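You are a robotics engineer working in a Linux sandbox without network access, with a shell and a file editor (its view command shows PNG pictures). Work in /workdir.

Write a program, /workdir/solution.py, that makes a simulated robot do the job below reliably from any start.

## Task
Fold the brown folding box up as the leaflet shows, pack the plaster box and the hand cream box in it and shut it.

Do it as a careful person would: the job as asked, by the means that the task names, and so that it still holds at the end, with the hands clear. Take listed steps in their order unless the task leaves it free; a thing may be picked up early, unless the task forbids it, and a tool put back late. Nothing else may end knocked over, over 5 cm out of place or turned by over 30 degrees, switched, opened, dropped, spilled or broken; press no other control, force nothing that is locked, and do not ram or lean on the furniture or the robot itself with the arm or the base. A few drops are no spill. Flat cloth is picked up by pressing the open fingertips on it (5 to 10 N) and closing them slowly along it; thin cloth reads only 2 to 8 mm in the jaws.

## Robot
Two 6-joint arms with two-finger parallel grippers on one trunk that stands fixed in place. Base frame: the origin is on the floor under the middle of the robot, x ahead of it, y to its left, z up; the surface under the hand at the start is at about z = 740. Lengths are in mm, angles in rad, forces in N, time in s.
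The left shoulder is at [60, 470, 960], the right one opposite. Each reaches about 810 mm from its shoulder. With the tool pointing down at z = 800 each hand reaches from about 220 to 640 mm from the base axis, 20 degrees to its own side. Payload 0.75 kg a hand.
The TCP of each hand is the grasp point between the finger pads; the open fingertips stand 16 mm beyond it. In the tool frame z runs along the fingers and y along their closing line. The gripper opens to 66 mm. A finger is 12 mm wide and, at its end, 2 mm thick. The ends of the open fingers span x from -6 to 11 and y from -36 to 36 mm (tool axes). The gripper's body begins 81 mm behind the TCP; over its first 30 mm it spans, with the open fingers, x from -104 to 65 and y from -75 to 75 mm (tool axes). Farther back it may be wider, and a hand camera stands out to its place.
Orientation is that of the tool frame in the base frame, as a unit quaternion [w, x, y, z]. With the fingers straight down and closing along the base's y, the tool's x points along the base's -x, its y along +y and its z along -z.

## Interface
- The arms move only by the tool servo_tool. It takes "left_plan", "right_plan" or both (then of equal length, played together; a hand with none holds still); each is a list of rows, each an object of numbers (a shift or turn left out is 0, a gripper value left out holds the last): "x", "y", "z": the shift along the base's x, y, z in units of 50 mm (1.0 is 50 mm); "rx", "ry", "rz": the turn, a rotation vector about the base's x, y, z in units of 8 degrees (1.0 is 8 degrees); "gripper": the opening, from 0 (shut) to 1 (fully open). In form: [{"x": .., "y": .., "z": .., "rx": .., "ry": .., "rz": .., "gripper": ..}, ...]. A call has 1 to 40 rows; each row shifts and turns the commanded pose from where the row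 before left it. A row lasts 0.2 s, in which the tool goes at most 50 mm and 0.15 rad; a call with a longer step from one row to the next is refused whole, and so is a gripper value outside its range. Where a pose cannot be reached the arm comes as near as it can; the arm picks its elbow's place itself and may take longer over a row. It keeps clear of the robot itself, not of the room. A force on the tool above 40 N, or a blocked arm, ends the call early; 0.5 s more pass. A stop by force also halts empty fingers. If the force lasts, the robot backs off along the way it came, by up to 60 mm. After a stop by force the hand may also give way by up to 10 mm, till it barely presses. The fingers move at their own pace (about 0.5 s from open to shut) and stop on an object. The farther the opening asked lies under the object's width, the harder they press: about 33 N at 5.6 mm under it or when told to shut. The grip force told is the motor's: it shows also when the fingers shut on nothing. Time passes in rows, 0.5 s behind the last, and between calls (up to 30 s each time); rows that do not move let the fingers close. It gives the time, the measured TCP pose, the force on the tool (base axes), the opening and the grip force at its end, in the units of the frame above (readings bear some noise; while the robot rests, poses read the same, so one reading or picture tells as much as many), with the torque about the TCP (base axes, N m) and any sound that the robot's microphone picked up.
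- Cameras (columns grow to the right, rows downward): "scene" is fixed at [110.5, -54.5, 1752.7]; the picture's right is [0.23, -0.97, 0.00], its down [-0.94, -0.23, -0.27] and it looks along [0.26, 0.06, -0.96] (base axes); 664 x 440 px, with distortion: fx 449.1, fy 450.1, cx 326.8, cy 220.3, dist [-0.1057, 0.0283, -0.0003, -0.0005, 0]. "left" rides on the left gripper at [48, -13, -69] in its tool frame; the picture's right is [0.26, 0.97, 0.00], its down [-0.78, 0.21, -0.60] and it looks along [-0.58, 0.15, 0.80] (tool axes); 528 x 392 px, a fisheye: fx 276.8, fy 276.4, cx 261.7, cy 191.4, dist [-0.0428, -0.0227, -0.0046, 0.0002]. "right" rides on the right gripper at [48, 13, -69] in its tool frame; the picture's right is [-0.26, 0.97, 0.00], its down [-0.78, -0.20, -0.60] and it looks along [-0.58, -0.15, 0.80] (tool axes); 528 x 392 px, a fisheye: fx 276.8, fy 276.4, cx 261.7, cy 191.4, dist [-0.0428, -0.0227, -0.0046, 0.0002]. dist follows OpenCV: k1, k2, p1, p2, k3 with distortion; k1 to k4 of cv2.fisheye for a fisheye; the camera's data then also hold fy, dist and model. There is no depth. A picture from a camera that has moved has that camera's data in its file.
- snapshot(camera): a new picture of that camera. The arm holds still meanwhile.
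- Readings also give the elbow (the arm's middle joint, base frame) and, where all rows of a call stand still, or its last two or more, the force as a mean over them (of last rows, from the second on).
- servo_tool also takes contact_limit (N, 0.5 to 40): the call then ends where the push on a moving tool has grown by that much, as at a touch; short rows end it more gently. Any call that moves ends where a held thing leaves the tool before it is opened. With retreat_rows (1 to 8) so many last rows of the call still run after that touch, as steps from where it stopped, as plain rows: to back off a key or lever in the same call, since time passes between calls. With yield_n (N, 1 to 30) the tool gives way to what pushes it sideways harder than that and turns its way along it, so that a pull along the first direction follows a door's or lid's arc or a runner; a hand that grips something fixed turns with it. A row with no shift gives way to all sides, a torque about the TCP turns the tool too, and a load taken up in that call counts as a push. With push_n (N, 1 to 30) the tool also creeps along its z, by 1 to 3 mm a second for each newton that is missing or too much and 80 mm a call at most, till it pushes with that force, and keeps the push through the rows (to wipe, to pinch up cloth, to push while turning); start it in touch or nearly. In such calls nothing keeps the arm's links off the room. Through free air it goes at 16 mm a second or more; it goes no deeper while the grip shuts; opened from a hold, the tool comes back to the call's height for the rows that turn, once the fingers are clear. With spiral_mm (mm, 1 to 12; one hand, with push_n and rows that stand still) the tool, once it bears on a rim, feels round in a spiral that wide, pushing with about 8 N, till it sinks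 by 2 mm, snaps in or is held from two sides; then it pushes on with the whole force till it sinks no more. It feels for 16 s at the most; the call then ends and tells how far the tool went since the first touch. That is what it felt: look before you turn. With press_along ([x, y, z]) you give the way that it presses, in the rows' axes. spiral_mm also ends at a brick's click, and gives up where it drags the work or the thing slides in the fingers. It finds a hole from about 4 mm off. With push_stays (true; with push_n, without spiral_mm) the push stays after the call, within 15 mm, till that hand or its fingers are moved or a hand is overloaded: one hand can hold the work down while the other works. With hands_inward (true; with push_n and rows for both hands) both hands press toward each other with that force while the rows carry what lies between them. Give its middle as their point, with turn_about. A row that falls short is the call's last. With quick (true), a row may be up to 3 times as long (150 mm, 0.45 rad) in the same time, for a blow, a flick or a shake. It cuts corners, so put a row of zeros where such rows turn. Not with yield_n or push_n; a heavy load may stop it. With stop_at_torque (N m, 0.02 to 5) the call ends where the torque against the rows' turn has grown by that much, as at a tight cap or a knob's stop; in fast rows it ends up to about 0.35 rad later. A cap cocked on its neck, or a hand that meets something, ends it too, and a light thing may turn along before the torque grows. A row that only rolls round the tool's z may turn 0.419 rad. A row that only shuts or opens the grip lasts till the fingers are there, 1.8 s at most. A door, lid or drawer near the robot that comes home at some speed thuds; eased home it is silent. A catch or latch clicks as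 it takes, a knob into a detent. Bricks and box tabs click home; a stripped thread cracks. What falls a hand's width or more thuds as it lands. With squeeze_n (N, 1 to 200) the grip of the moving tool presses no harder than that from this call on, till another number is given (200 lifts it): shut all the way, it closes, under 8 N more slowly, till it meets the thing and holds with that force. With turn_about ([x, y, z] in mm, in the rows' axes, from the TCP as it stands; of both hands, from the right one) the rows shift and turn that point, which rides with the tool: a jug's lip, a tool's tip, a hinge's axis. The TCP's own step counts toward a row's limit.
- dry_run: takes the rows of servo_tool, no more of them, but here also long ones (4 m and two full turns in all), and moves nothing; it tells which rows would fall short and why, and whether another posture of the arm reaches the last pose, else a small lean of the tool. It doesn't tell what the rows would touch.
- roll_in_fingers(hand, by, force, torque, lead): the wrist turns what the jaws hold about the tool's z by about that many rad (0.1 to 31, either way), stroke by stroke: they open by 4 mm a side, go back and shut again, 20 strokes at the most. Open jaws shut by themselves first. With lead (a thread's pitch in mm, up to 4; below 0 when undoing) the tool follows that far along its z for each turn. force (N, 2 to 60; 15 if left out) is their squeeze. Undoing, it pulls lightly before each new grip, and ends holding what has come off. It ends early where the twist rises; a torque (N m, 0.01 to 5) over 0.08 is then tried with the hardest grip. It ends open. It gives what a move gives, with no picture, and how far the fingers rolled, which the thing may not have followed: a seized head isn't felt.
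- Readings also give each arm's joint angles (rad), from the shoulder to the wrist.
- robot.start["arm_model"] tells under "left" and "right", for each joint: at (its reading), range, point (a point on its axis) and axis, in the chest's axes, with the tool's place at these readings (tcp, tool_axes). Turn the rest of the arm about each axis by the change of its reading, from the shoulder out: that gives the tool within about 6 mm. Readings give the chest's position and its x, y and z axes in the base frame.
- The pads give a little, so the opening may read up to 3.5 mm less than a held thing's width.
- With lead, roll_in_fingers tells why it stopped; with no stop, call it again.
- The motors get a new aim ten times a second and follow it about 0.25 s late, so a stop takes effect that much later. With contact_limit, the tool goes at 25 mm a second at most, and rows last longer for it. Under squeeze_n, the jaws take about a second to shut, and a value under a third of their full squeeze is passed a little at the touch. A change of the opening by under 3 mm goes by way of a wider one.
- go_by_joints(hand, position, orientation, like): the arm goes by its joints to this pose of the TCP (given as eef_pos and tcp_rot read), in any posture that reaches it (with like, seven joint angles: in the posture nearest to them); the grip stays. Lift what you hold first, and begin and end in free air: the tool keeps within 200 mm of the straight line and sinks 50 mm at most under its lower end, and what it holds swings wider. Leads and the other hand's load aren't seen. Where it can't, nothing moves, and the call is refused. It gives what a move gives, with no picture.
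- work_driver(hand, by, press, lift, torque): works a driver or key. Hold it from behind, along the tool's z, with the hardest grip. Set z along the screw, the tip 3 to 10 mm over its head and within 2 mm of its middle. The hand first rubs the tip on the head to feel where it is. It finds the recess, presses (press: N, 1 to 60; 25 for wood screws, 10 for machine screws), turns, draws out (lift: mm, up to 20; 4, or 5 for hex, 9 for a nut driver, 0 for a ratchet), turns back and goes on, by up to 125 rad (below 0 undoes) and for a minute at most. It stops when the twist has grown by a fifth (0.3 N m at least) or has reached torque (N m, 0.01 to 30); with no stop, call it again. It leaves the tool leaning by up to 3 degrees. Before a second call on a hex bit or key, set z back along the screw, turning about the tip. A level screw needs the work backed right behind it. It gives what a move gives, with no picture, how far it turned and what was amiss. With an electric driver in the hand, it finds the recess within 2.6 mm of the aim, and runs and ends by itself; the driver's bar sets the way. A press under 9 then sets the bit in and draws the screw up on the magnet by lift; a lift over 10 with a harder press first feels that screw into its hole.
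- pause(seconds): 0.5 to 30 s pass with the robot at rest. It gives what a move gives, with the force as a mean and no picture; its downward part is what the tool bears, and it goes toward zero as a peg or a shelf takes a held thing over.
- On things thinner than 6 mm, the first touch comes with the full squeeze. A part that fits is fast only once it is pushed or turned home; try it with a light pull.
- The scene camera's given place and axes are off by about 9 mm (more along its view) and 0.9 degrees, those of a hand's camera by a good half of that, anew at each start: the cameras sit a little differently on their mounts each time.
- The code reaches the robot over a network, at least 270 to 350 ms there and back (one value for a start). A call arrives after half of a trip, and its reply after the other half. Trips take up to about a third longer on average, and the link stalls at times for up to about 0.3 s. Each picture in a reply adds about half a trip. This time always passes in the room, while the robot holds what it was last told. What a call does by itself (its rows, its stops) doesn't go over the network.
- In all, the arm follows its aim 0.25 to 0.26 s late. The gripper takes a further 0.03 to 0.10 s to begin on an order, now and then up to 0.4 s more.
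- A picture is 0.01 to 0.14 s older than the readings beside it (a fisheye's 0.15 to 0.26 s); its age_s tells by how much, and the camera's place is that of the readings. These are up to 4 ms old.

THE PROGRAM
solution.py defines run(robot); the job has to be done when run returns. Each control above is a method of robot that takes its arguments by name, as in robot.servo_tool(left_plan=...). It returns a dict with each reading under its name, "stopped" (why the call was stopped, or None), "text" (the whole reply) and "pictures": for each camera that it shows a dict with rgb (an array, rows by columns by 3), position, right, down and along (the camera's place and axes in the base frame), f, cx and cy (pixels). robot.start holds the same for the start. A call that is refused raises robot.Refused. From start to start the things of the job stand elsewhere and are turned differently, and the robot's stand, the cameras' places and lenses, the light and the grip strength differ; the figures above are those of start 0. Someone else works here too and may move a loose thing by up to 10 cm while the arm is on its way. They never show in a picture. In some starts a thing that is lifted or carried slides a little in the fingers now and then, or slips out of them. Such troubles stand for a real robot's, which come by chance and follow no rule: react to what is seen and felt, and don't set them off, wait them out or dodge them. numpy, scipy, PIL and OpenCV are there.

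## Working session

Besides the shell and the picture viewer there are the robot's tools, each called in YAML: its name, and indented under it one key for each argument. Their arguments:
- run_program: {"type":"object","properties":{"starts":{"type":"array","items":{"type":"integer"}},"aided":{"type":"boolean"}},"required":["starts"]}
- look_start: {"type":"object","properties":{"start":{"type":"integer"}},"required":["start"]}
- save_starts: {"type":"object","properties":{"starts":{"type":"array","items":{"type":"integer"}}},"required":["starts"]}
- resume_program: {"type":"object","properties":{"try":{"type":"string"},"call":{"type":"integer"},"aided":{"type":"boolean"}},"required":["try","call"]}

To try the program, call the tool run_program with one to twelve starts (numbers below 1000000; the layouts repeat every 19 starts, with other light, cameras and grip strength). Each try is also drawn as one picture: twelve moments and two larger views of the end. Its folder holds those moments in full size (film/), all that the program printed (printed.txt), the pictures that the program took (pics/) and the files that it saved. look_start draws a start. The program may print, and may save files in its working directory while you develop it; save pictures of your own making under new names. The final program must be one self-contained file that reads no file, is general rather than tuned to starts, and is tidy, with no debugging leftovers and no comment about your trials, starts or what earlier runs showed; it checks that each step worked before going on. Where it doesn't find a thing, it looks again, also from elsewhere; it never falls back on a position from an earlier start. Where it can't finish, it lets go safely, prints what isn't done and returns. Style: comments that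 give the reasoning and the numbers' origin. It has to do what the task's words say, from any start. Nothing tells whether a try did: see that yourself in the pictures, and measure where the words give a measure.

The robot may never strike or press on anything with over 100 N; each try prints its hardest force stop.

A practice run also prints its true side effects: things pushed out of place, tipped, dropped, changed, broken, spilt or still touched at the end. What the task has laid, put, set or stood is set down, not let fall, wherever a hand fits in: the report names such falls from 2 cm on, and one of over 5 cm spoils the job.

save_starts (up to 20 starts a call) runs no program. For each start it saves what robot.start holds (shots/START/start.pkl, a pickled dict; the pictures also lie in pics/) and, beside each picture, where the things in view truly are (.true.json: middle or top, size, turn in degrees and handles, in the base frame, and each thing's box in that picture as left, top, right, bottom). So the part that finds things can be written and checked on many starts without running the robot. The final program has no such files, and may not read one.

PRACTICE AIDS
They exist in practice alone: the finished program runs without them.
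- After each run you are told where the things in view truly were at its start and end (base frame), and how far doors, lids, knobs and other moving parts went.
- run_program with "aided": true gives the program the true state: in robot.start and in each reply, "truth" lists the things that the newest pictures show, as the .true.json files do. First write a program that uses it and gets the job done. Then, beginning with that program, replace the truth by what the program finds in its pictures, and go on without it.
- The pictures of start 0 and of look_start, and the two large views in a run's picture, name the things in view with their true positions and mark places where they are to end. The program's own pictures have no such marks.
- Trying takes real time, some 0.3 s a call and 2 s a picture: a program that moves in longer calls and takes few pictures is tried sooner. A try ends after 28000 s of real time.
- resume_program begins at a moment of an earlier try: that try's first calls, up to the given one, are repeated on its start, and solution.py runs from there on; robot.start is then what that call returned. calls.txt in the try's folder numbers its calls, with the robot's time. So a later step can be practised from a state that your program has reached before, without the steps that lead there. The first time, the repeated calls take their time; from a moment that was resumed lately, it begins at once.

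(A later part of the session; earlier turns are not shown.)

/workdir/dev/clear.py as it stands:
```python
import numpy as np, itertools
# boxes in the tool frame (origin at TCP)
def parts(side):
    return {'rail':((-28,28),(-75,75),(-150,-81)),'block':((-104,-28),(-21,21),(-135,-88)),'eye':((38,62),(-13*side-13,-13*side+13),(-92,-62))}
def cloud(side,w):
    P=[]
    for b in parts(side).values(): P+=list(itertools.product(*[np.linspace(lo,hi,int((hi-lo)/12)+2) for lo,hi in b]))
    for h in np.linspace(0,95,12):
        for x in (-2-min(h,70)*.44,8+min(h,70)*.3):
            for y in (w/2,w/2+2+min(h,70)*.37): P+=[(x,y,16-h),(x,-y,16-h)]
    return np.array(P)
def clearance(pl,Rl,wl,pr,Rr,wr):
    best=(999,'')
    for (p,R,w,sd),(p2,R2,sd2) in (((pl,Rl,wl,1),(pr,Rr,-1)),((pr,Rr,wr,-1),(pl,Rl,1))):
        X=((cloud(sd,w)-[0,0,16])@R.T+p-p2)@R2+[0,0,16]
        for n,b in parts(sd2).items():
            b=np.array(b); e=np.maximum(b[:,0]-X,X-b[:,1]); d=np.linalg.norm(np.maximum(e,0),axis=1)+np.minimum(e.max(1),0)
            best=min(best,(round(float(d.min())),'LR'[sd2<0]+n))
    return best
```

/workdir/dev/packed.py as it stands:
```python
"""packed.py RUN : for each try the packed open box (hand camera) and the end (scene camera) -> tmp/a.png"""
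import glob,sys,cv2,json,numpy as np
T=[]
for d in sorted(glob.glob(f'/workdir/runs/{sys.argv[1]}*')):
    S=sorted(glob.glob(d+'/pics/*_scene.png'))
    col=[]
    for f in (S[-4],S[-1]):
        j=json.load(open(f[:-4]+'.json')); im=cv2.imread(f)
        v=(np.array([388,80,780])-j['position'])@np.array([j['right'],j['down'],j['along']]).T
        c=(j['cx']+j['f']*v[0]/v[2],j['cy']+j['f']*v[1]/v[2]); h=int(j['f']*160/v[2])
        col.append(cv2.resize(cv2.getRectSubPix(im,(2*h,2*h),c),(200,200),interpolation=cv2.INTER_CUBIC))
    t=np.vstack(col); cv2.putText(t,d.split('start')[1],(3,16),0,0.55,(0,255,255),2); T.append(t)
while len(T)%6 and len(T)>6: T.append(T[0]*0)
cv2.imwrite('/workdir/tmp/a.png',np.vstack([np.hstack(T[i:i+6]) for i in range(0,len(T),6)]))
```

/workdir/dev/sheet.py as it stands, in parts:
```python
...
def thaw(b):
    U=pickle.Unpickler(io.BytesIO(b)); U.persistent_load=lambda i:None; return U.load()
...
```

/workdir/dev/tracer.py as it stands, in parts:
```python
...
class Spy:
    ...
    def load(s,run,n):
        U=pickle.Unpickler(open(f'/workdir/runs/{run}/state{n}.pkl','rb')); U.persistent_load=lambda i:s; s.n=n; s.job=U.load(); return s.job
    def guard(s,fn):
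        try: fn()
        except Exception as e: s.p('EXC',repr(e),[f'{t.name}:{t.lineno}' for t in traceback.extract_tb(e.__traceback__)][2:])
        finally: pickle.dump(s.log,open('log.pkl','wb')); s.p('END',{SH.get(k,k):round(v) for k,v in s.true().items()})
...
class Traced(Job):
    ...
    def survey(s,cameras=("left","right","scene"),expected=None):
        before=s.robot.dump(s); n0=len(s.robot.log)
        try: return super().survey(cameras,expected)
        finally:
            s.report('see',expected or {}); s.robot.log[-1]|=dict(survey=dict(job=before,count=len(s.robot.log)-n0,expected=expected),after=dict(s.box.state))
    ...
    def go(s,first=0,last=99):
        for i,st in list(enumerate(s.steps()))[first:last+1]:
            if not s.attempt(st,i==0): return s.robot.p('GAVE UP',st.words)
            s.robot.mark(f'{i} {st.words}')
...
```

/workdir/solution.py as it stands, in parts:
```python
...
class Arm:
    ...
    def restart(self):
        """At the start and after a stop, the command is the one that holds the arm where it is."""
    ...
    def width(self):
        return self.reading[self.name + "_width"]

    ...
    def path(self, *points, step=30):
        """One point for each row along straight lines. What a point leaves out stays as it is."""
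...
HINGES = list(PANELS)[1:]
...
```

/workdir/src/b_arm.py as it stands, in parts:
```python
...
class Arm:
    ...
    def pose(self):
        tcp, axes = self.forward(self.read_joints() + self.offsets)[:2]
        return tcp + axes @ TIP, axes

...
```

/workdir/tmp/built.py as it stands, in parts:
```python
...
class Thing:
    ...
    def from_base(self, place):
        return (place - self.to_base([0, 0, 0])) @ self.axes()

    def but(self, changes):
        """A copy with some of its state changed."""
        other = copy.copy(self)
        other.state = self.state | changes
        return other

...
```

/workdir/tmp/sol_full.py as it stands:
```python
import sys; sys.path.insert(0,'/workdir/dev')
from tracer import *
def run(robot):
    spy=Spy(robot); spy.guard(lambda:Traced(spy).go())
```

```bash
cd /workdir; python3 dev/packed.py 098; cp tmp/a.png tmp/b.png; ls runs/098_start423 runs/098_start423/film; tail -130 runs/098_start423/calls.txt | awk '{printf "%s:%s:%s ", $1,$2,substr($4,1,3)}'; echo; ls runs/098_start423/pics | grep png | tail -60 | tr '\n' ' '; cat dev/sheet.py
```

```text
runs/098_start423:
calls.txt
film
film.png
pics
printed.txt
solution.py

runs/098_start423/film:
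00_0s.png
01_91s.png
02_170s.png
03_349s.png
04_497s.png
05_631s.png
06_775s.png
07_924s.png
08_952s.png
09_994s.png
10_1043s.png
11_1107s.png
317:813.6:ser 318:813.9:sna 319:814.5:sna 320:815.0:sna 321:817.8:ser 322:819.4:ser 323:825.6:ser 324:834.5:pau 325:837.0:ser 326:838.5:ser 327:840.0:ser 328:842.9:ser 329:843.2:sna 330:843.8:sna 331:844.3:sna 332:848.0:ser 333:856.9:ser 334:858.0:ser 335:861.5:ser 336:863.0:ser 337:865.7:ser 338:866.1:sna 339:866.7:sna 340:867.2:sna 341:877.4:ser 342:882.1:ser 343:889.8:ser 344:891.4:ser 345:897.3:ser 346:898.9:ser 347:900.8:ser 348:902.3:ser 349:905.0:ser 350:906.1:ser 351:908.8:ser 352:917.7:ser 353:922.2:ser 354:922.6:sna 355:923.1:sna 356:923.7:sna 357:927.0:ser 358:930.9:ser 359:932.5:ser 360:937.2:ser 361:938.3:ser 362:941.0:ser 363:941.3:sna 364:941.8:sna 365:942.4:sna 366:944.3:ser 367:944.7:sna 368:945.2:sna 369:945.7:sna 370:946.5:sna 371:952.1:ser 372:952.5:sna 373:953.0:sna 374:956.9:ser 375:957.3:sna 376:959.3:ser 377:959.7:sna 378:962.2:ser 379:963.8:ser 380:965.8:ser 381:970.1:ser 382:970.4:sna 383:971.0:sna 384:973.6:ser 385:975.5:ser 386:977.1:ser 387:978.9:ser 388:980.6:ser 389:981.0:sna 390:981.6:sna 391:982.1:sna 392:982.7:sna 393:992.0:ser 394:992.4:sna 395:992.9:sna 396:993.4:sna 397:994.2:sna 398:999.8:ser 399:1000.1:sna 400:1000.7:sna 401:1010.6:ser 402:1011.9:ser 403:1012.2:sna 404:1014.3:ser 405:1014.7:sna 406:1017.6:ser 407:1017.9:sna 408:1020.0:ser 409:1020.4:sna 410:1022.8:ser 411:1024.4:ser 412:1026.5:ser 413:1030.8:ser 414:1031.1:sna 415:1031.6:sna 416:1034.2:ser 417:1036.1:ser 418:1037.7:ser 419:1039.5:ser 420:1041.2:ser 421:1041.6:sna 422:1042.1:sna 423:1042.7:sna 424:1043.2:sna 425:1052.0:ser 426:1055.6:ser 427:1059.9:ser 428:1062.3:ser 429:1062.7:sna 430:1063.2:sna 431:1066.3:ser 432:1070.6:ser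 433:1072.8:ser 434:1074.5:ser 435:1074.8:sna 436:1075.4:sna 437:1077.2:ser 438:1078.7:ser 439:1081.2:ser 440:1083.2:ser 441:1092.1:pau 442:1096.4:ser 443:1096.7:sna 444:1097.3:sna 445:1097.8:sna 446:1106.8:ser 
333_right.png 334_scene.png 336_left.png 337_right.png 338_scene.png 347_left.png 348_right.png 349_scene.png 351_left.png 352_right.png 353_scene.png 362_left.png 363_right.png 364_scene.png 371_left.png 372_right.png 373_scene.png 388_left.png 389_right.png 390_scene.png 397_left.png 398_right.png 399_scene.png 401_left.png 402_right.png 403_scene.png 404_scene.png 406_scene.png 407_right.png 409_right.png 411_right.png 416_left.png 417_scene.png 423_right.png 424_left.png 425_right.png 426_scene.png 428_left.png 429_right.png 430_scene.png 431_scene.png 433_scene.png 434_right.png 437_right.png 439_right.png 441_right.png 443_right.png 448_left.png 449_scene.png 455_right.png 456_left.png 457_right.png 458_scene.png 463_right.png 464_scene.png 469_right.png 470_scene.png 477_left.png 478_right.png 479_scene.png """sheet.py run n1 n2 ... : logged pictures (call numbers, or a-b) with the estimated (green) and true (red) outline"""
from tracer import *
from base0 import sheet
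import glob,os
def logof(run): return pickle.load(open(glob.glob(f'/workdir/runs/{run}')[-1]+'/log.pkl','rb'))
def thaw(b):
    U=pickle.Unpickler(io.BytesIO(b)); U.persistent_load=lambda i:None; return U.load()
def pic(l): return l['pic']|{'rgb':cv2.imdecode(l['pic']['rgb'],1)}
def view(job,l):
    for a in job.arms: a.reading=l['read']
    return View(job.cameras[l['cam']],pic(l))
def outline(im,v,t,col): cv2.drawContours(im,cv2.findContours(v.draw(t),cv2.RETR_LIST,cv2.CHAIN_APPROX_NONE)[0],-1,col,1)
def tile(L,i):
    l=L[i]; im=pic(l)['rgb']; S=next((x for x in L[i:i+3] if 'survey' in x),None); c=np.array([332,220])
    if S and not os.environ.get('RAW'):
        j=thaw(S['survey']['job']); v=view(j,l); outline(im,v,j.box.but(l['true']),(255,0,0)); outline(im,v,j.box.but(S['after']),(0,255,0)); c=v.project(j.box.to_base([0,30,0])).astype(int)
        if l['cam']=='scene': c=np.clip(c,(132,98),(531,341)); im=cv2.resize(im[c[1]-98:c[1]+98,c[0]-132:c[0]+132],(528,392),interpolation=cv2.INTER_CUBIC)
    im=cv2.resize(im,(528,392)); cv2.putText(im,f"{l['n']} {l['cam'][0]} {l['tag']}",(5,385),0,0.6,(255,255,0),2); return im
if __name__=='__main__':
    ims=[]
    for a in sys.argv[1:]:
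        if '_' in a: L=logof(a); continue
        lo,hi=(list(map(int,a.split('-')))*2)[:2]; ims+=[tile(L,i) for i,l in enumerate(L) if lo<=l['n']<=hi]
    cols=int(os.environ.get('C',min(3,len(ims)))); sheet(ims,cols,'/workdir/tmp/a.png',float(os.environ.get('S',0.8)))
```

View /workdir/tmp/b.png

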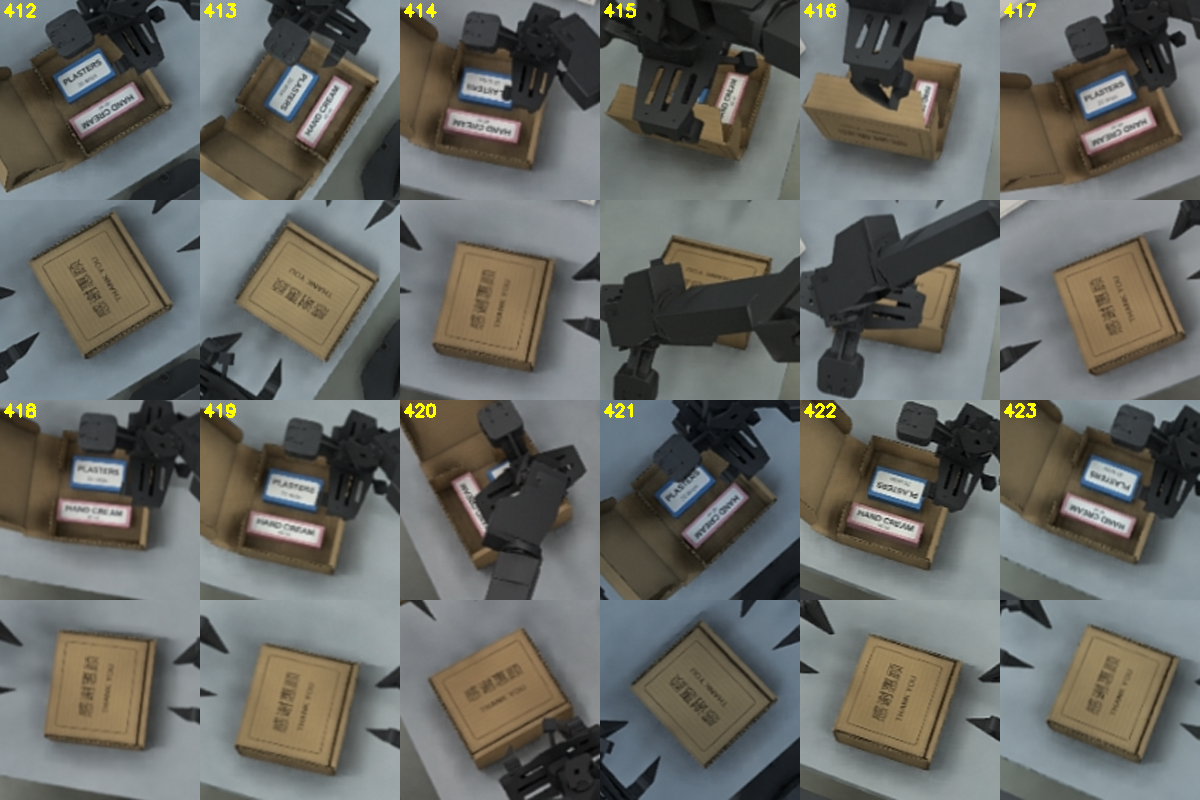

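```bash
cd /workdir; cat dev/packed.py; ls runs/098_start415/pics | grep png | tail -12 | tr '\n' ' '; tail -22 runs/098_start415/calls.txt | awk '{printf "%s:%s:%s ", $1,$2,substr($4,1,3)}'; python3 - <<'E'
import cv2,numpy as np
d='runs/098_start423/pics/'
ims=[cv2.resize(cv2.imread(d+n+'.png'),(440,310)) for n in ['362_left','363_right','364_scene','371_left','372_right','373_scene','388_left','389_right','390_scene']]
cv2.imwrite('tmp/a.png',np.vstack([np.hstack(ims[i:i+3]) for i in (0,3,6)]))
E
```

```text
"""packed.py RUN : for each try the packed open box (hand camera) and the end (scene camera) -> tmp/a.png"""
import glob,sys,cv2,json,numpy as np
T=[]
for d in sorted(glob.glob(f'/workdir/runs/{sys.argv[1]}*')):
    S=sorted(glob.glob(d+'/pics/*_scene.png'))
    col=[]
    for f in (S[-4],S[-1]):
        j=json.load(open(f[:-4]+'.json')); im=cv2.imread(f)
        v=(np.array([388,80,780])-j['position'])@np.array([j['right'],j['down'],j['along']]).T
        c=(j['cx']+j['f']*v[0]/v[2],j['cy']+j['f']*v[1]/v[2]); h=int(j['f']*160/v[2])
        col.append(cv2.resize(cv2.getRectSubPix(im,(2*h,2*h),c),(200,200),interpolation=cv2.INTER_CUBIC))
    t=np.vstack(col); cv2.putText(t,d.split('start')[1],(3,16),0,0.55,(0,255,255),2); T.append(t)
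while len(T)%6 and len(T)>6: T.append(T[0]*0)
cv2.imwrite('/workdir/tmp/a.png',np.vstack([np.hstack(T[i:i+6]) for i in range(0,len(T),6)]))
390_scene.png 396_right.png 397_left.png 398_right.png 399_scene.png 404_right.png 405_scene.png 410_right.png 411_scene.png 418_left.png 419_right.png 420_scene.png 369:940.0:ser 370:943.7:ser 371:948.0:ser 372:950.5:ser 373:950.9:sna 374:951.5:sna 375:954.6:ser 376:958.9:ser 377:961.3:ser 378:963.1:ser 379:963.6:sna 380:964.2:sna 381:966.2:ser 382:967.6:ser 383:970.4:ser 384:972.5:ser 385:981.4:pau 386:985.9:ser 387:986.2:sna 388:986.9:sna 389:987.5:sna 390:996.7:ser 
```

View /workdir/tmp/a.png

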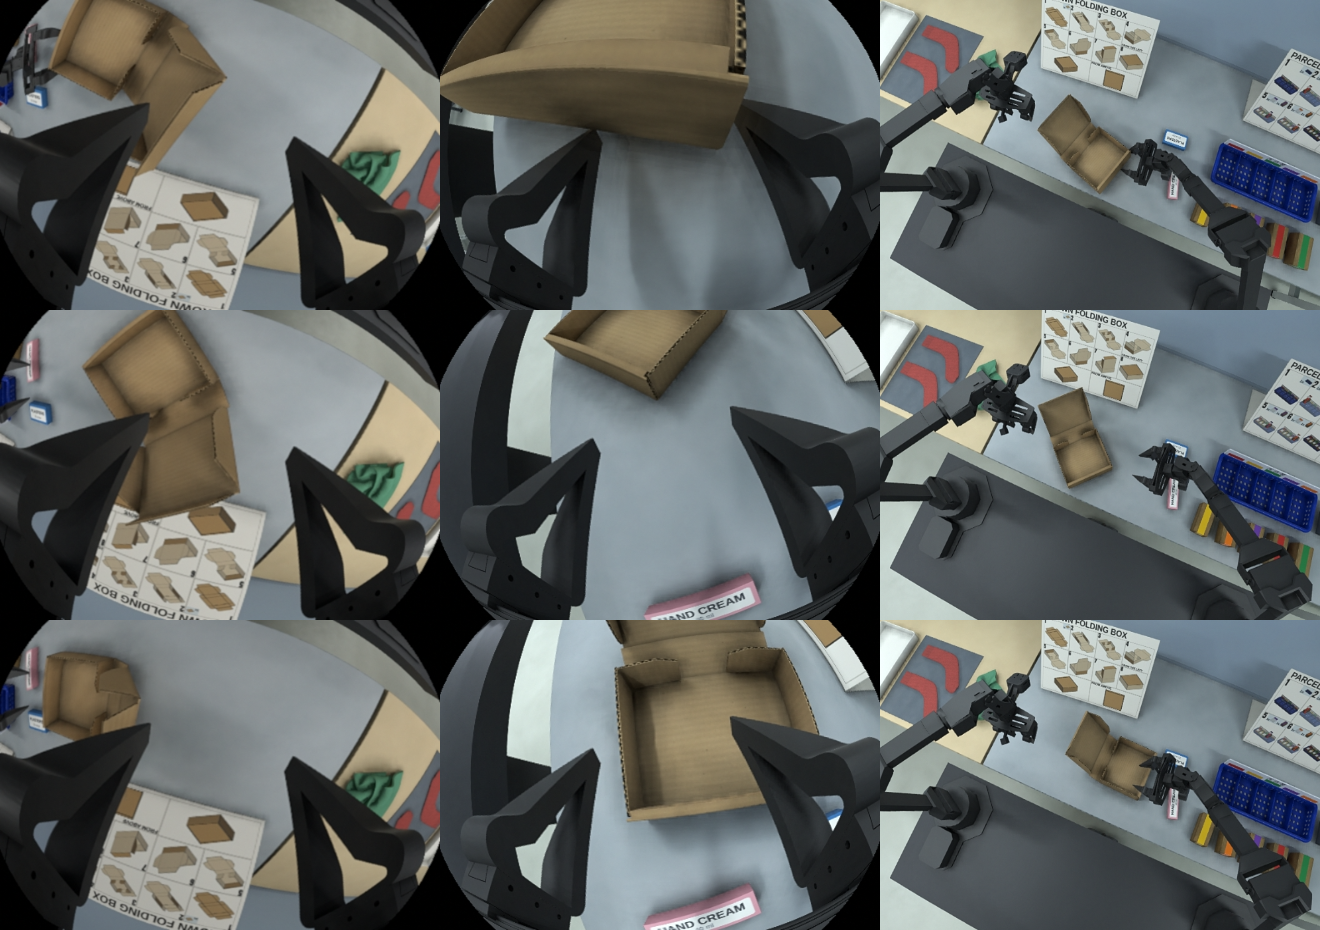

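View /workdir/runs/098_start415/film.png

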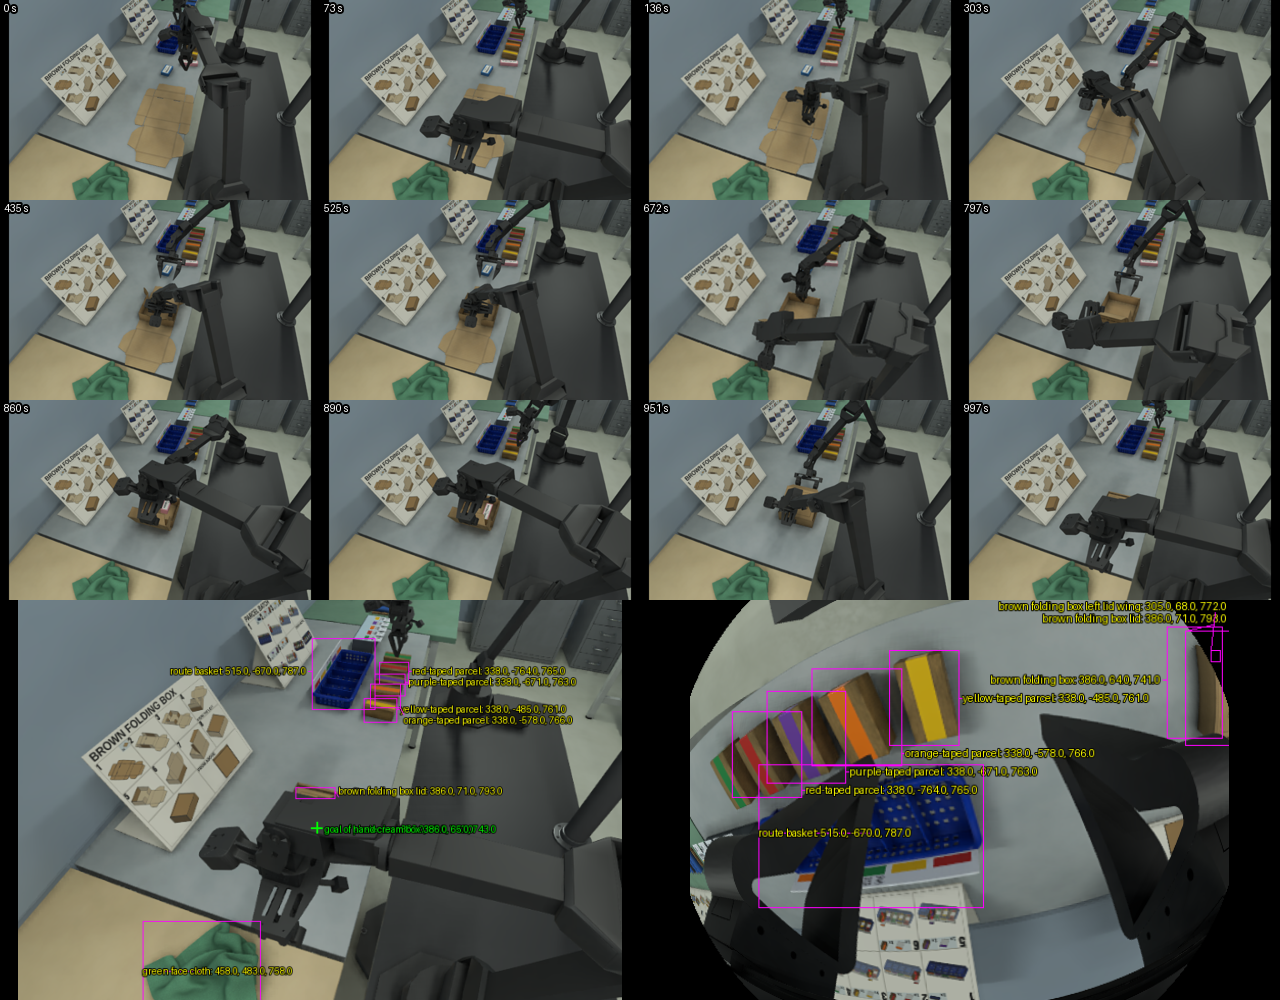

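```bash
cd /workdir; ls runs/098_start423/pics | grep png | sed -n '/^29/,/^353/p' | tr '\n' ' '; sed -n 268,331p runs/098_start423/calls.txt | awk '{printf "%s:%s:%s ", $1,$2,substr($4,1,3)}'; python3 - <<'E'
import cv2,numpy as np
d='runs/098_start423/pics/'
ims=[cv2.resize(cv2.imread(d+n+'.png'),(440,310)) for n in ['336_left','337_right','338_scene','347_left','348_right','349_scene','351_left','352_right','353_scene']]
cv2.imwrite('tmp/a.png',np.vstack([np.hstack(ims[i:i+3]) for i in (0,3,6)]))
E
```

```text
296_left.png 297_right.png 298_scene.png 317_left.png 318_right.png 319_scene.png 321_left.png 322_right.png 323_scene.png 332_left.png 333_right.png 334_scene.png 336_left.png 337_right.png 338_scene.png 347_left.png 348_right.png 349_scene.png 351_left.png 352_right.png 353_scene.png 268:666.1:ser 269:667.4:ser 270:673.5:ser 271:675.0:ser 272:676.6:ser 273:684.3:ser 274:688.2:pau 275:691.2:ser 276:693.1:ser 277:694.4:ser 278:698.9:ser 279:701.1:ser 280:707.6:ser 281:716.6:pau 282:721.1:ser 283:725.4:ser 284:725.8:sna 285:726.3:sna 286:726.8:sna 287:735.7:ser 288:736.0:sna 289:736.6:sna 290:737.1:sna 291:740.2:ser 292:741.3:ser 293:748.9:ser 294:757.8:pau 295:761.0:ser 296:762.1:ser 297:763.9:ser 298:768.0:ser 299:768.3:sna 300:768.9:sna 301:769.4:sna 302:773.5:ser 303:773.8:sna 304:774.3:sna 305:774.9:sna 306:778.0:ser 307:779.5:ser 308:787.0:ser 309:795.9:pau 310:799.2:ser 311:800.8:ser 312:802.4:ser 313:808.5:ser 314:808.9:sna 315:809.5:sna 316:810.0:sna 317:813.6:ser 318:813.9:sna 319:814.5:sna 320:815.0:sna 321:817.8:ser 322:819.4:ser 323:825.6:ser 324:834.5:pau 325:837.0:ser 326:838.5:ser 327:840.0:ser 328:842.9:ser 329:843.2:sna 330:843.8:sna 331:844.3:sna 
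```

View /workdir/tmp/a.png

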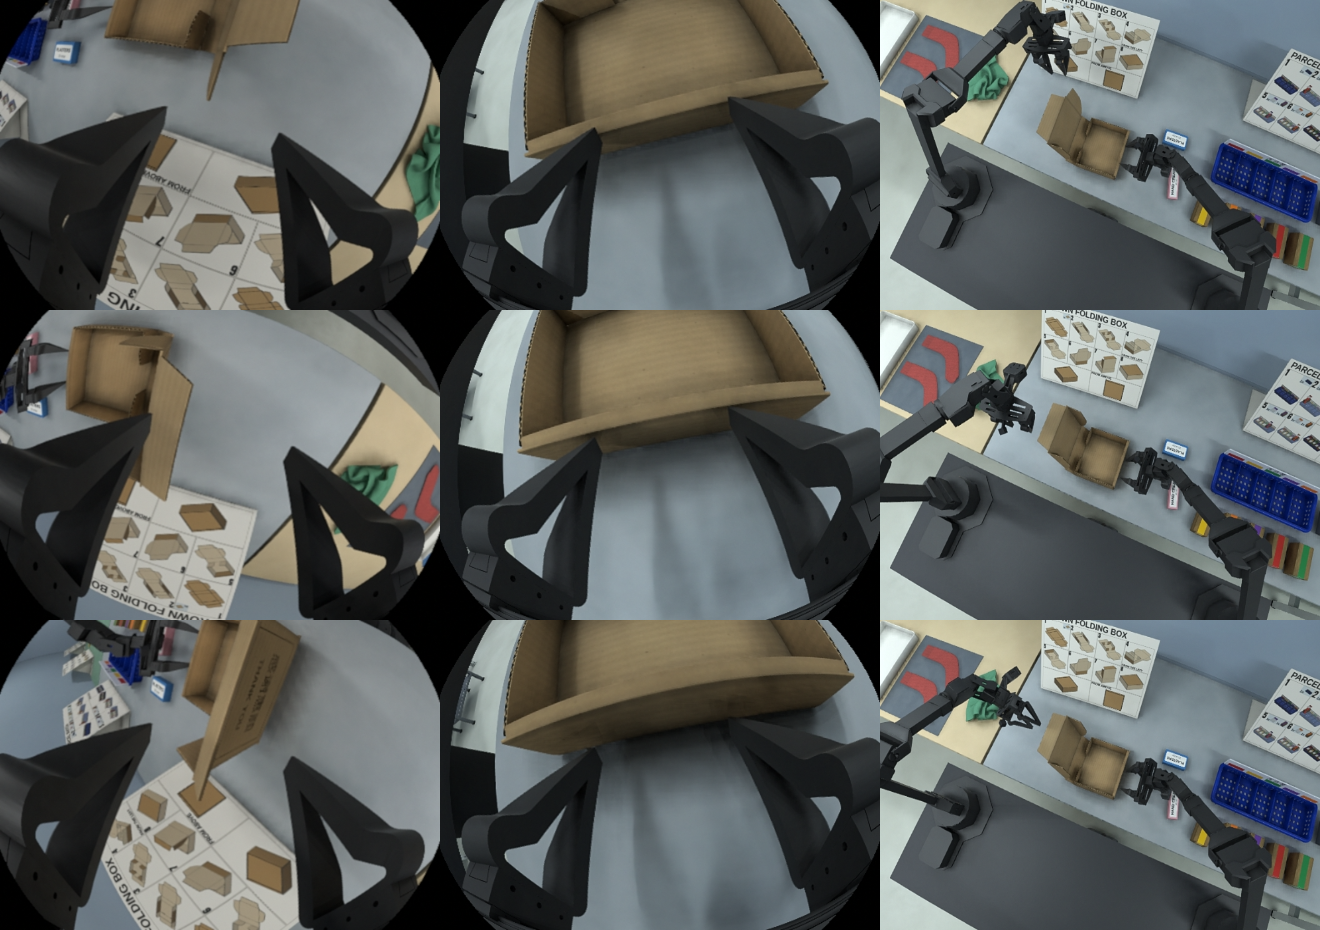

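```bash
cd /workdir/dev; cat > creep.py <<'E'
from sheet import *
for d in sorted(glob.glob(f'/workdir/runs/{sys.argv[1]}_*')):
    L=pickle.load(open(d+'/log.pkl','rb')); o=[]
    for l in L:
        if 'survey' in l and l['tag'].startswith(('raise_back','twist','fold_wing','fold_flap')):
            j=thaw(l['survey']['job'])
            for a in j.arms: a.reading=l['read']
            b=j.box.but(l['after']); p,ax=j.right.pose()
            tips=[b.from_base(p+ax@[3,s*33,0]) for s in (-1,1)]
            o.append(f"{tips[0][1]:.0f}/{tips[1][1]:.0f},{(tips[0][2]+tips[1][2])/2:.0f} [{l['true']['y']:.0f} {l['true']['yaw']:.0f}]")
    print(d[-3:],' '.join(o))
E
python3 creep.py 095; cd ..; A=276 B=335 W=170 dev/lg 095_start101 | grep -E "hold_front|twist|MARK" | head -40
```

```text
100 -62/-62,58 [71 2] -62/-63,58 [70 2] -61/-62,58 [69 3] -61/-62,58 [69 3] -61/-62,57 [69 3] -60/-61,57 [69 3] -61/-61,57 [69 3]
101 -70/-70,60 [79 2] -68/-68,60 [79 2] -69/-69,60 [78 2] -70/-70,60 [78 2] -70/-70,60 [79 3] -69/-69,60 [79 3] -69/-70,60 [79 3]
102 -66/-66,59 [69 2] -66/-66,59 [69 1] -65/-66,59 [68 2] -66/-66,59 [68 2] -65/-65,59 [68 2] -64/-64,59 [67 1] -62/-62,57 [64 2]
103 -69/-69,59 [76 2] -70/-71,59 [76 2] -69/-70,59 [74 2] -68/-69,59 [74 2] -70/-70,59 [74 2] -68/-68,59 [74 2] -69/-69,59 [74 2]
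104 -64/-63,59 [70 4] -68/-67,61 [69 2] -64/-63,59 [65 2] -64/-63,59 [65 2] -64/-63,59 [64 2] -63/-62,59 [64 2] -63/-62,59 [64 2]
105 -70/-71,59 [84 3] -69/-70,59 [83 3] -69/-72,59 [81 4] -69/-72,59 [81 4] -73/-72,57 [82 3] -71/-71,57 [82 3] -72/-72,57 [82 3]
106 -70/-69,60 [76 2] -70/-69,60 [76 2] -69/-70,60 [75 2] -70/-70,60 [75 2] -69/-71,60 [75 3] -68/-68,60 [75 3] -69/-70,60 [75 2]
107 -70/-69,59 [77 3] -64/-64,57 [75 2] -63/-63,57 [72 2] -63/-64,56 [72 2] -63/-63,56 [71 1] -62/-62,56 [71 1] -63/-62,56 [71 1]
108 -63/-63,58 [76 5] -67/-68,60 [73 1] -67/-69,60 [73 3] -67/-68,60 [73 3] -67/-69,60 [73 4] -66/-68,60 [73 4] -66/-68,60 [72 4]
109 -63/-63,57 [73 3] -63/-64,58 [73 3] -62/-63,57 [72 3] -62/-63,57 [72 3] -62/-62,57 [71 3] -61/-62,57 [71 3] -62/-62,57 [71 3]
110 -70/-69,60 [87 4] -69/-68,60 [87 4] -70/-69,60 [86 4] -71/-70,60 [86 4] -70/-70,60 [87 4] -69/-69,60 [87 4] -69/-69,60 [87 5]
314 -69/-69,60 [76 3] -69/-70,60 [75 3] -69/-69,60 [75 3] -68/-69,60 [75 3] -69/-69,60 [74 3] -67/-68,60 [74 3] -68/-69,60 [75 3]
281 == MARK 8 raise the back wall t=489
282 twist:355 L(-123,168,248) e(-2,1,0) F(2,-1,1) w50 [R(0,1,22)] 
286 twist:357 L(-123,142,142) e(-2,2,3) F(1,-1,1) w50 [R(0,1,22)] 
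287 twist:358 L(-121,141,139) e(0,0,-1) F(-4,3,1) w2.0 g22 [R(0,1,22)] 
288 twist:361 L(-48,109,140) e(-2,0,-1) F(-7,4,1) w4.6 g21 [R(0,2,21)] back=50 lid=31 flap=-55 NW=150 box(389,78,2,0)
289 twist:362 [R(0,1,22)] flap=-58
290 twist:366 L(-75,84,147) e(1,2,2) F(3,-3,1) w2.2 g21 [R(1,1,23)] back=54 lid=27 flap=-32 NW=99
291 twist:367 L(-77,83,141) e(-1,1,-3) F(0,0,1) w25 [R(0,1,24)] back=46 NW=90
292 twist:368 L(-74,89,252) e(2,0,-2) F(0,0,-2) w25 [R(1,0,23)] 
296 == MARK 9 fold the near wing in t=523
297 twist:355 L(118,182,241) e(-3,2,-1) F(-4,0,-2) w50 [R(0,1,22)] 
301 twist:357 L(120,144,134) e(-1,-2,-3) F(1,-1,1) w50 [R(-1,0,23)] 
302 twist:358 L(120,144,133) e(-1,-2,-4) F(4,-2,0) w2.2 g21 [R(-1,0,23)] 
303 twist:361 L(50,113,143) e(4,4,2) F(7,-3,0) w3.7 g21 [R(-1,2,21)] back=51 flap=-62 FW=155
304 twist:362 [R(-1,-1,22)] back=54 lid=26
305 twist:366 L(75,84,145) e(-1,2,1) F(-7,6,0) w1.9 g21 [R(-1,0,22)] lid=30 flap=-35 FW=99
306 twist:367 L(76,82,144) e(0,0,0) F(2,-2,2) w25 [R(-1,0,24)] back=46 lid=26 FW=93
307 twist:368 L(77,87,253) e(1,-1,-1) F(-5,4,-2) w25 [R(-2,0,24)] 
311 == MARK 10 fold the far wing in t=555
312 twist:355 L(3,222,222) e(0,0,0) F(1,-1,2) w64 [R(-1,0,23)] 
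316 twist:357 L(2,171,184) e(-1,-1,0) F(1,0,1) w64 [R(-1,-1,22)] 
317 twist:358 L(2,171,182) e(-1,-1,-1) F(-6,1,1) w2.2 g21 [R(-1,0,22)] 
318 twist:361 L(3,172,165) e(0,0,-2) F(-1,4,1) w2.1 g21 [R(-1,0,23)] back=37 flap=97
319 twist:362 [R(-2,0,22)] 
320 twist:366 L(3,178,175) e(0,-1,1) F(1,-5,-1) w2.1 g21 [R(0,-1,24)] lid=24 flap=59
321 twist:367 L(4,179,176) e(1,0,1) F(3,-4,-1) w25 [R(0,0,22)] flap=56
322 twist:368 L(5,146,231) e(2,0,0) F(-2,3,-1) w25 [R(-1,1,23)] 
326 == MARK 11 fold the flap in t=583
```

```bash
cd /workdir; cat dev/res; sed 's/go()/go(0,0)/' tmp/sol_full.py > solution.py
```

```text
#!/bin/bash
# res run n first last
(cat /workdir/tmp/sol_res.py; echo "RUN,N,FIRST,LASTSTEP='$1',$2,$3,$4; MAXT[0]=${5:-1}") > /workdir/solution.py
```

run_program:
  starts: [423]
  aided: true

```text
start 423: the program ran to its end; ended at 241 s after 94 calls; force stops 0; side effects: none; picture: runs/099_start423/film.png
truly, at the start (base frame, mm): brown folding box middle [391.0, 131.0, 741.0], turned 18.0 degrees; plaster box middle [535.0, -159.0, 751.0], turned 93.0 degrees; brown folding box inside top [390.0, 133.0, 743.0], turned 18.0 degrees; hand cream box middle [371.0, -178.0, 753.0], turned 66.0 degrees; brown folding box inner wall middle [440.0, -23.0, 741.0], turned to -0.0 degrees (shut 90.0, open 0.0); yellow-taped parcel middle [338.0, -335.0, 761.0], turned -93.0 degrees; brown folding box wall top middle [431.0, 5.0, 741.0], turned to -0.0 degrees (shut 90.0, open 0.0); brown folding box left front ear middle [314.0, -1.0, 741.0], turned to -0.0 degrees (shut 90.0, open 0.0); brown folding box front wall middle [422.0, 33.0, 741.0], turned to -0.0 degrees (shut 90.0, open 0.0); brown folding box left side middle [283.0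, 97.0, 741.0], turned to -0.0 degrees (shut 90.0, open 0.0); brown folding box left back ear middle [252.0, 195.0, 741.0], turned to 0.0 degrees (shut 90.0, open 0.0); brown folding box back wall middle [359.0, 230.0, 741.0], turned to -0.0 degrees (shut 90.0, open 0.0); brown folding box left lid wing middle [231.0, 295.0, 741.0], turned to 0.0 degrees (shut 90.0, open 0.0); orange-taped parcel middle [338.0, -428.0, 766.0], turned -87.0 degrees; brown folding box lid middle [330.0, 323.0, 741.0], turned to 0.0 degrees (shut 90.0, open 0.0); brown folding box right front ear middle [530.0, 68.0, 741.0], turned to -0.0 degrees (shut 90.0, open 0.0)
truly, at the end (base frame, mm): brown folding box middle [390.0, 76.0, 742.0], turned 2.0 degrees; plaster box middle [535.0, -159.0, 751.0], turned 93.0 degrees; brown folding box inside top [390.0, 78.0, 743.0], turned 2.0 degrees; hand cream box middle [385.0, -202.0, 753.0], turned 15.0 degrees; brown folding box back wall middle [386.0, 179.0, 741.0], turned to 0.0 degrees (shut 90.0, open 0.0); brown folding box wall top middle [395.0, -57.0, 742.0], turned to -0.1 degrees (shut 90.0, open 0.0); brown folding box front wall middle [394.0, -27.0, 742.0], turned to -0.0 degrees (shut 90.0, open 0.0); brown folding box inner wall middle [396.0, -87.0, 742.0], turned to 0.2 degrees (shut 90.0, open 0.0); brown folding box lid middle [383.0, 277.0, 741.0], turned to -0.0 degrees (shut 90.0, open 0.0); brown folding box left back ear middle [273.0, 174.0, 742.0], turned to 0.1 degrees (shut 90.0, open 0.0); brown folding box right back ear middle [499.0, 183.0, 742.0], turned to 0.2 degrees (shut 90.0, open 0.0); brown folding box right front ear middle [507.0, -22.0, 742.0], turned to -0.0 degrees (shut 90.0, open 0.0);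 brown folding box left front ear middle [281.0, -31.0, 742.0], turned to -0.0 degrees (shut 90.0, open 0.0); brown folding box left lid wing middle [280.0, 277.0, 742.0], turned to 0.1 degrees (shut 90.0, open 0.0); brown folding box right lid wing middle [485.0, 284.0, 742.0], turned to 0.1 degrees (shut 90.0, open 0.0); brown folding box lid flap middle [379.0, 370.0, 741.0], turned to -0.0 degrees (shut 90.0, open 0.0)
truly, parts that move: brown folding box inner wall turns from 90 (shut) to 0 (open) degrees: -0 at the start, -0 to 0.2 on the way, 0.2 at the end; brown folding box wall top turns from 90 (shut) to 0 (open) degrees: -0 at the start, -0.1 to -0 on the way, -0.1 at the end; brown folding box left front ear turns from 90 (shut) to 0 (open) degrees: -0 at the start, -0 to -0 on the way, -0 at the end; brown folding box front wall turns from 90 (shut) to 0 (open) degrees: -0 at the start, -0 to -0 on the way, -0 at the end; brown folding box left side turns from 90 (shut) to 0 (open) degrees: -0 at the start, -0 to 0.1 on the way, 0.1 at the end; brown folding box left back ear turns from 90 (shut) to 0 (open) degrees: 0 at the start, 0 to 0.1 on the way, 0.1 at the end; brown folding box back wall turns from 90 (shut) to 0 (open) degrees: -0 at the start, -0 to -0 on the way, 0 at the end; brown folding box left lid wing turns from 90 (shut) to 0 (open) degrees: 0 at the start, 0 to 0.1 on the way, 0.1 at the end
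```

```bash
cd /workdir; cat tmp/sol_res.py; ls runs/099_start423; cat > tmp/sol_423.py <<'E'
import sys; sys.path.insert(0,'/workdir/dev')
from tracer import *
def run(robot):
    spy=Spy(robot)
    def main():
        j=spy.load('099_start423',94); spy.n=331
        r=spy.pause(seconds=0.5)
        for a in j.arms: a.reading=r; a.opening=min(a.width(),66); a.restart()
        j.box.state|={n:90 for n in HINGES}|{'wall top':80,'inner wall':99,'back wall':45,'lid':25,'flap':-39,'x':388,'y':80,'yaw':3}
        j.survey(expected={"back wall": 38, "lid": 24, "flap": 56})
        j.go(12,12)
    spy.guard(main)
E
cp tmp/sol_423.py solution.py
```

```text
import sys; sys.path[:0]=['/workdir/dev']
from tracer import *
def run(robot):
    spy=Spy(robot); spy.guard(lambda:spy.load(RUN,N).go(FIRST,LASTSTEP))
calls.txt
film
film.png
log.pkl
log.txt
pics
printed.txt
solution.py
state94.pkl
```

resume_program:
  try: "098_start423"
  call: 331
  aided: true

```text
start 423: the program ran to its end; ended at 1046 s after 103 calls; force stops 0; side effects: order cream is still touched; picture: runs/100_start423/film.png
truly, at the start (base frame, mm): brown folding box middle [391.0, 131.0, 741.0], turned 18.0 degrees; plaster box middle [535.0, -159.0, 751.0], turned 93.0 degrees; brown folding box inside top [390.0, 133.0, 743.0], turned 18.0 degrees; hand cream box middle [371.0, -178.0, 753.0], turned 66.0 degrees; brown folding box inner wall middle [440.0, -23.0, 741.0], turned to -0.0 degrees (shut 90.0, open 0.0); yellow-taped parcel middle [338.0, -335.0, 761.0], turned -93.0 degrees; brown folding box wall top middle [431.0, 5.0, 741.0], turned to -0.0 degrees (shut 90.0, open 0.0); brown folding box left front ear middle [314.0, -1.0, 741.0], turned to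 -0.0 degrees (shut 90.0, open 0.0); brown folding box front wall middle [422.0, 33.0, 741.0], turned to -0.0 degrees (shut 90.0, open 0.0); brown folding box left side middle [283.0, 97.0, 741.0], turned to -0.0 degrees (shut 90.0, open 0.0); brown folding box left back ear middle [252.0, 195.0, 741.0], turned to 0.0 degrees (shut 90.0, open 0.0); brown folding box back wall middle [359.0, 230.0, 741.0], turned to -0.0 degrees (shut 90.0, open 0.0); brown folding box left lid wing middle [231.0, 295.0, 741.0], turned to 0.0 degrees (shut 90.0, open 0.0); orange-taped parcel middle [338.0, -428.0, 766.0], turned -87.0 degrees; brown folding box lid middle [330.0, 323.0, 741.0], turned to 0.0 degrees (shut 90.0, open 0.0); brown folding box right front ear middle [530.0, 68.0, 741.0], turned to -0.0 degrees (shut 90.0, open 0.0)
truly, at the end (base frame, mm): brown folding box middle [376.0, 69.0, 741.0], turned -1.0 degrees; plaster box middle [535.0, -159.0, 751.0], turned 93.0 degrees; hand cream box middle [339.0, 68.0, 824.0], turned 89.0 degrees; brown folding box left side middle [290.0, 70.0, 768.0], turned to 90.5 degrees (shut 90.0, open 0.0); brown folding box wall top middle [376.0, -4.0, 795.0], turned to 81.6 degrees (shut 90.0, open 0.0); brown folding box left back ear middle [320.0, 143.0, 768.0], turned to 88.9 degrees (shut 90.0, open 0.0); brown folding box inner wall middle [376.0, -1.0, 769.0], turned to 97.5 degrees (shut 90.0, open 0.0); brown folding box front wall middle [376.0, -8.0, 768.0], turned to 89.5 degrees (shut 90.0, open 0.0); brown folding box back wall middle [377.0, 166.0, 759.0], turned to 41.6 degrees (shut 90.0, open 0.0); brown folding box lid flap middle [378.0, 230.0, 926.0], turned to 58.4 degrees (shut 90.0, open 0.0);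 brown folding box left lid wing middle [297.0, 198.0, 853.0], turned to 92.7 degrees (shut 90.0, open 0.0); brown folding box right back ear middle [434.0, 143.0, 768.0], turned to 87.6 degrees (shut 90.0, open 0.0); brown folding box right side middle [463.0, 68.0, 768.0], turned to 90.3 degrees (shut 90.0, open 0.0); brown folding box lid middle [378.0, 214.0, 842.0], turned to 24.7 degrees (shut 90.0, open 0.0); brown folding box right lid wing middle [459.0, 196.0, 853.0], turned to 92.1 degrees (shut 90.0, open 0.0); leaflet middle [713.0, 250.0, 873.0], turned -86.0 degrees
truly, parts that move: brown folding box inner wall turns from 90 (shut) to 0 (open) degrees: -0 at the start, -2.6 to 108.8 on the way, 97.5 at the end; brown folding box wall top turns from 90 (shut) to 0 (open) degrees: -0 at the start, -0 to 97.8 on the way, 81.6 at the end; brown folding box left front ear turns from 90 (shut) to 0 (open) degrees: -0 at the start, -77.7 to 149.6 on the way, 89.6 at the end; brown folding box front wall turns from 90 (shut) to 0 (open) degrees: -0 at the start, -0 to 90.6 on the way, 89.5 at the end; brown folding box left side turns from 90 (shut) to 0 (open) degrees: -0 at the start, -0 to 160.7 on the way, 90.5 at the end; brown folding box left back ear turns from 90 (shut) to 0 (open) degrees: 0 at the start, -71.4 to 150.9 on the way, 88.9 at the end; brown folding box back wall turns from 90 (shut) to 0 (open) degrees: -0 at the start, -1.8 to 90.5 on the way, 41.6 at the end; brown folding box left lid wing turns from 90 (shut) to 0 (open) degrees: 0 at the start, 0 to 155.9 on the way, 92.7 at the end
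Trying to pack the hand cream box: the box does not look as it should.
Trying to pack the hand cream box: the box does not look as it should.
Trying to pack the hand cream box: the box does not look as it should.
Trying to pack the hand cream box: the box does not look as it should.
```

```bash
cd /workdir; W=220 dev/lg | head -50
```

```text
## /workdir/runs/100_start423
332  front=90 top=82 inner=98 back=39 flap=58 NS=90 NFE=90 NBE=89 NW=93 FS=90 FFE=90 FBE=88 box(347,77,-18,11) cream(386,-203,13,15,0) plaster(535,-159,11,93,0)
334  lid=24
335    see err [-0.9 -1.6  0.4] back 34/39~2 lid 19/24~2 flap 62/58~2 139/224 32/56 282/295
336 stand_by:63 L(-58,230,274) e(-1,0,4) F(-2,0,-3) R(-1,-117,124) e(-1,0,-4) F(1,2,-2) w64 back=42 box(345,75,-19,0)
337 slide_tray:47 R(-89,-6,22) e(-3,-3,-2) F(1,1,1) w40 
338 slide_tray:48 R(-88,-5,22) e(-2,-2,-2) F(-1,-5,1) w1.7 g33 box(346,77,-18,0)
339 slide_tray:49 R(-89,-6,21) e(-3,-3,-3) F(0,0,-2) w1.6 g32 box(383,74,2,0)
340 slide_tray:50 R(-87,-4,22) e(-1,-2,-2) F(-3,-3,1) w40 
341 stand_by:63 L(-58,230,270) e(-1,0,0) F(3,-3,0) R(-3,-117,127) e(-3,0,-1) F(3,1,-2) FW=92
344    see err [-1.4 -6.5 -0.4] 174/287 50/58 163/252
348    see err [-1.5 -6.5 -0.7] 176/294 54/61 161/250
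350 overlook:67 R(-118,-264,280) e(0,0,0) F(2,3,1) 
352    seek hand [-1. -2.  1.]
352    plan hand 16 (10,0) (343,67,91)
353 pick_up:147 R(-19,-279,116) e(0,-2,-1) F(-2,-2,0) 
354    pin True [-2.6 -3.  -0. ] 101/104 [0.4 0.2 0.3]
355 pick_up:149 R(-11,-276,51) e(-1,-2,-2) F(0,1,1) w54 
356    pin True [-2.9 -2.9 -0.1] 74/75 [0.3 0.2 0.2]
357 pick_up:154 R(-3,-274,8) e(0,-1,0) F(-2,-3,1) w54 
358 pick_up:157 R(-1,-272,9) e(1,1,0) F(-1,-3,3) w33 g33 
359 pick_up:161 R(-2,-274,78) e(0,-1,0) F(0,0,-3) w33 g33 cream(386,-204,83,15,0)
360 bring:165 R(-38,3,81) e(0,-1,-1) F(-4,-6,-1) w33 g33 cream(345,69,85,91,0)
362    see err [-1.5 -6.5 -0.7] 81/199 153/243
362 TROUBLE Trouble('the box does not look as it should') ['pack:221', 'survey:125']
363 let_go:53 L(-58,230,270) e(0,0,0) F(3,-2,1) 
364 let_go:55 L(-58,246,359) e(0,0,1) F(-2,1,-2) 
365 let_go:49 R(-38,5,12) e(0,1,4) F(1,0,7) w33 g32 cream(345,71,16,92,0)
366 let_go:53 R(-38,4,7) e(0,0,-1) F(-3,-7,2) w42 
367 let_go:55 R(-38,-12,96) e(0,0,0) F(4,7,-1) w42 
371    see err [-1.6 -6.4 -0.3] 172/288 54/61 168/254
375    see err [-1.5 -6.7 -0.4] 177/295 52/60 169/254
376    seek hand [-0. -3.  1.]
376    plan hand 92 (10,0) (342,67,91)
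377 pick_up:147 R(-38,-15,119) e(-1,0,-1) F(-3,-6,-1) 
378    pin True [-2.5 -1.1  0.5] 99/103 [0.2 0.6 0.3]
379 pick_up:149 R(-40,-1,56) e(-1,0,0) F(-3,-5,0) w54 
380    pin True [-2.5 -2.   0.3] 92/94 [0.1 0.5 0.2]
381 pick_up:154 R(-39,6,12) e(1,1,1) F(-3,-6,1) w54 box(378,72,0,0) cream(340,70,16,90,0)
382 pick_up:157 R(-39,7,12) e(0,1,0) F(4,6,5) w32 g33 cream(343,70,16,90,0)
383 pick_up:161 R(-40,5,80) e(0,-1,-1) F(0,-1,-4) w32 g33 cream(342,68,85,90,0)
384 bring:165 R(-39,2,79) e(-1,-2,-2) F(-1,1,-3) w32 g33 
386    see err [ 1.7 -3.9  0.5] 105/228 158/253
386 TROUBLE Trouble('the box does not look as it should') ['pack:221', 'survey:125']
387 let_go:53 L(-57,231,270) e(0,1,0) F(3,-2,2) 
388 let_go:55 L(-57,245,360) e(1,-1,1) F(-3,0,-2) 
389 let_go:49 R(-39,5,12) e(-1,1,4) F(1,0,9) w32 g33 cream(343,68,16,90,0)
390 let_go:53 R(-38,4,7) e(0,0,-1) F(-4,-7,1) w42 
391 let_go:55 R(-38,-12,97) e(0,-1,0) F(4,6,-1) w42 
395    see err [-1.9 -6.4 -0.5] 178/288 51/57 171/253
```

```bash
cd /workdir; cat > solution.py <<'E'
def run(robot):
    r=robot.snapshot(camera='scene'); robot.snapshot(camera='right'); robot.snapshot(camera='left')
    print([(t['centre'],t['yaw'],t.get('tilt')) for t in r['truth'] if t['name']=='brown folding box'])
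    r=robot.pause(seconds=0.5); print(r['left_eef_pos'],r['right_eef_pos'],r['right_tcp_rot'],r['right_width'])
E
```

```text
(no output)
```

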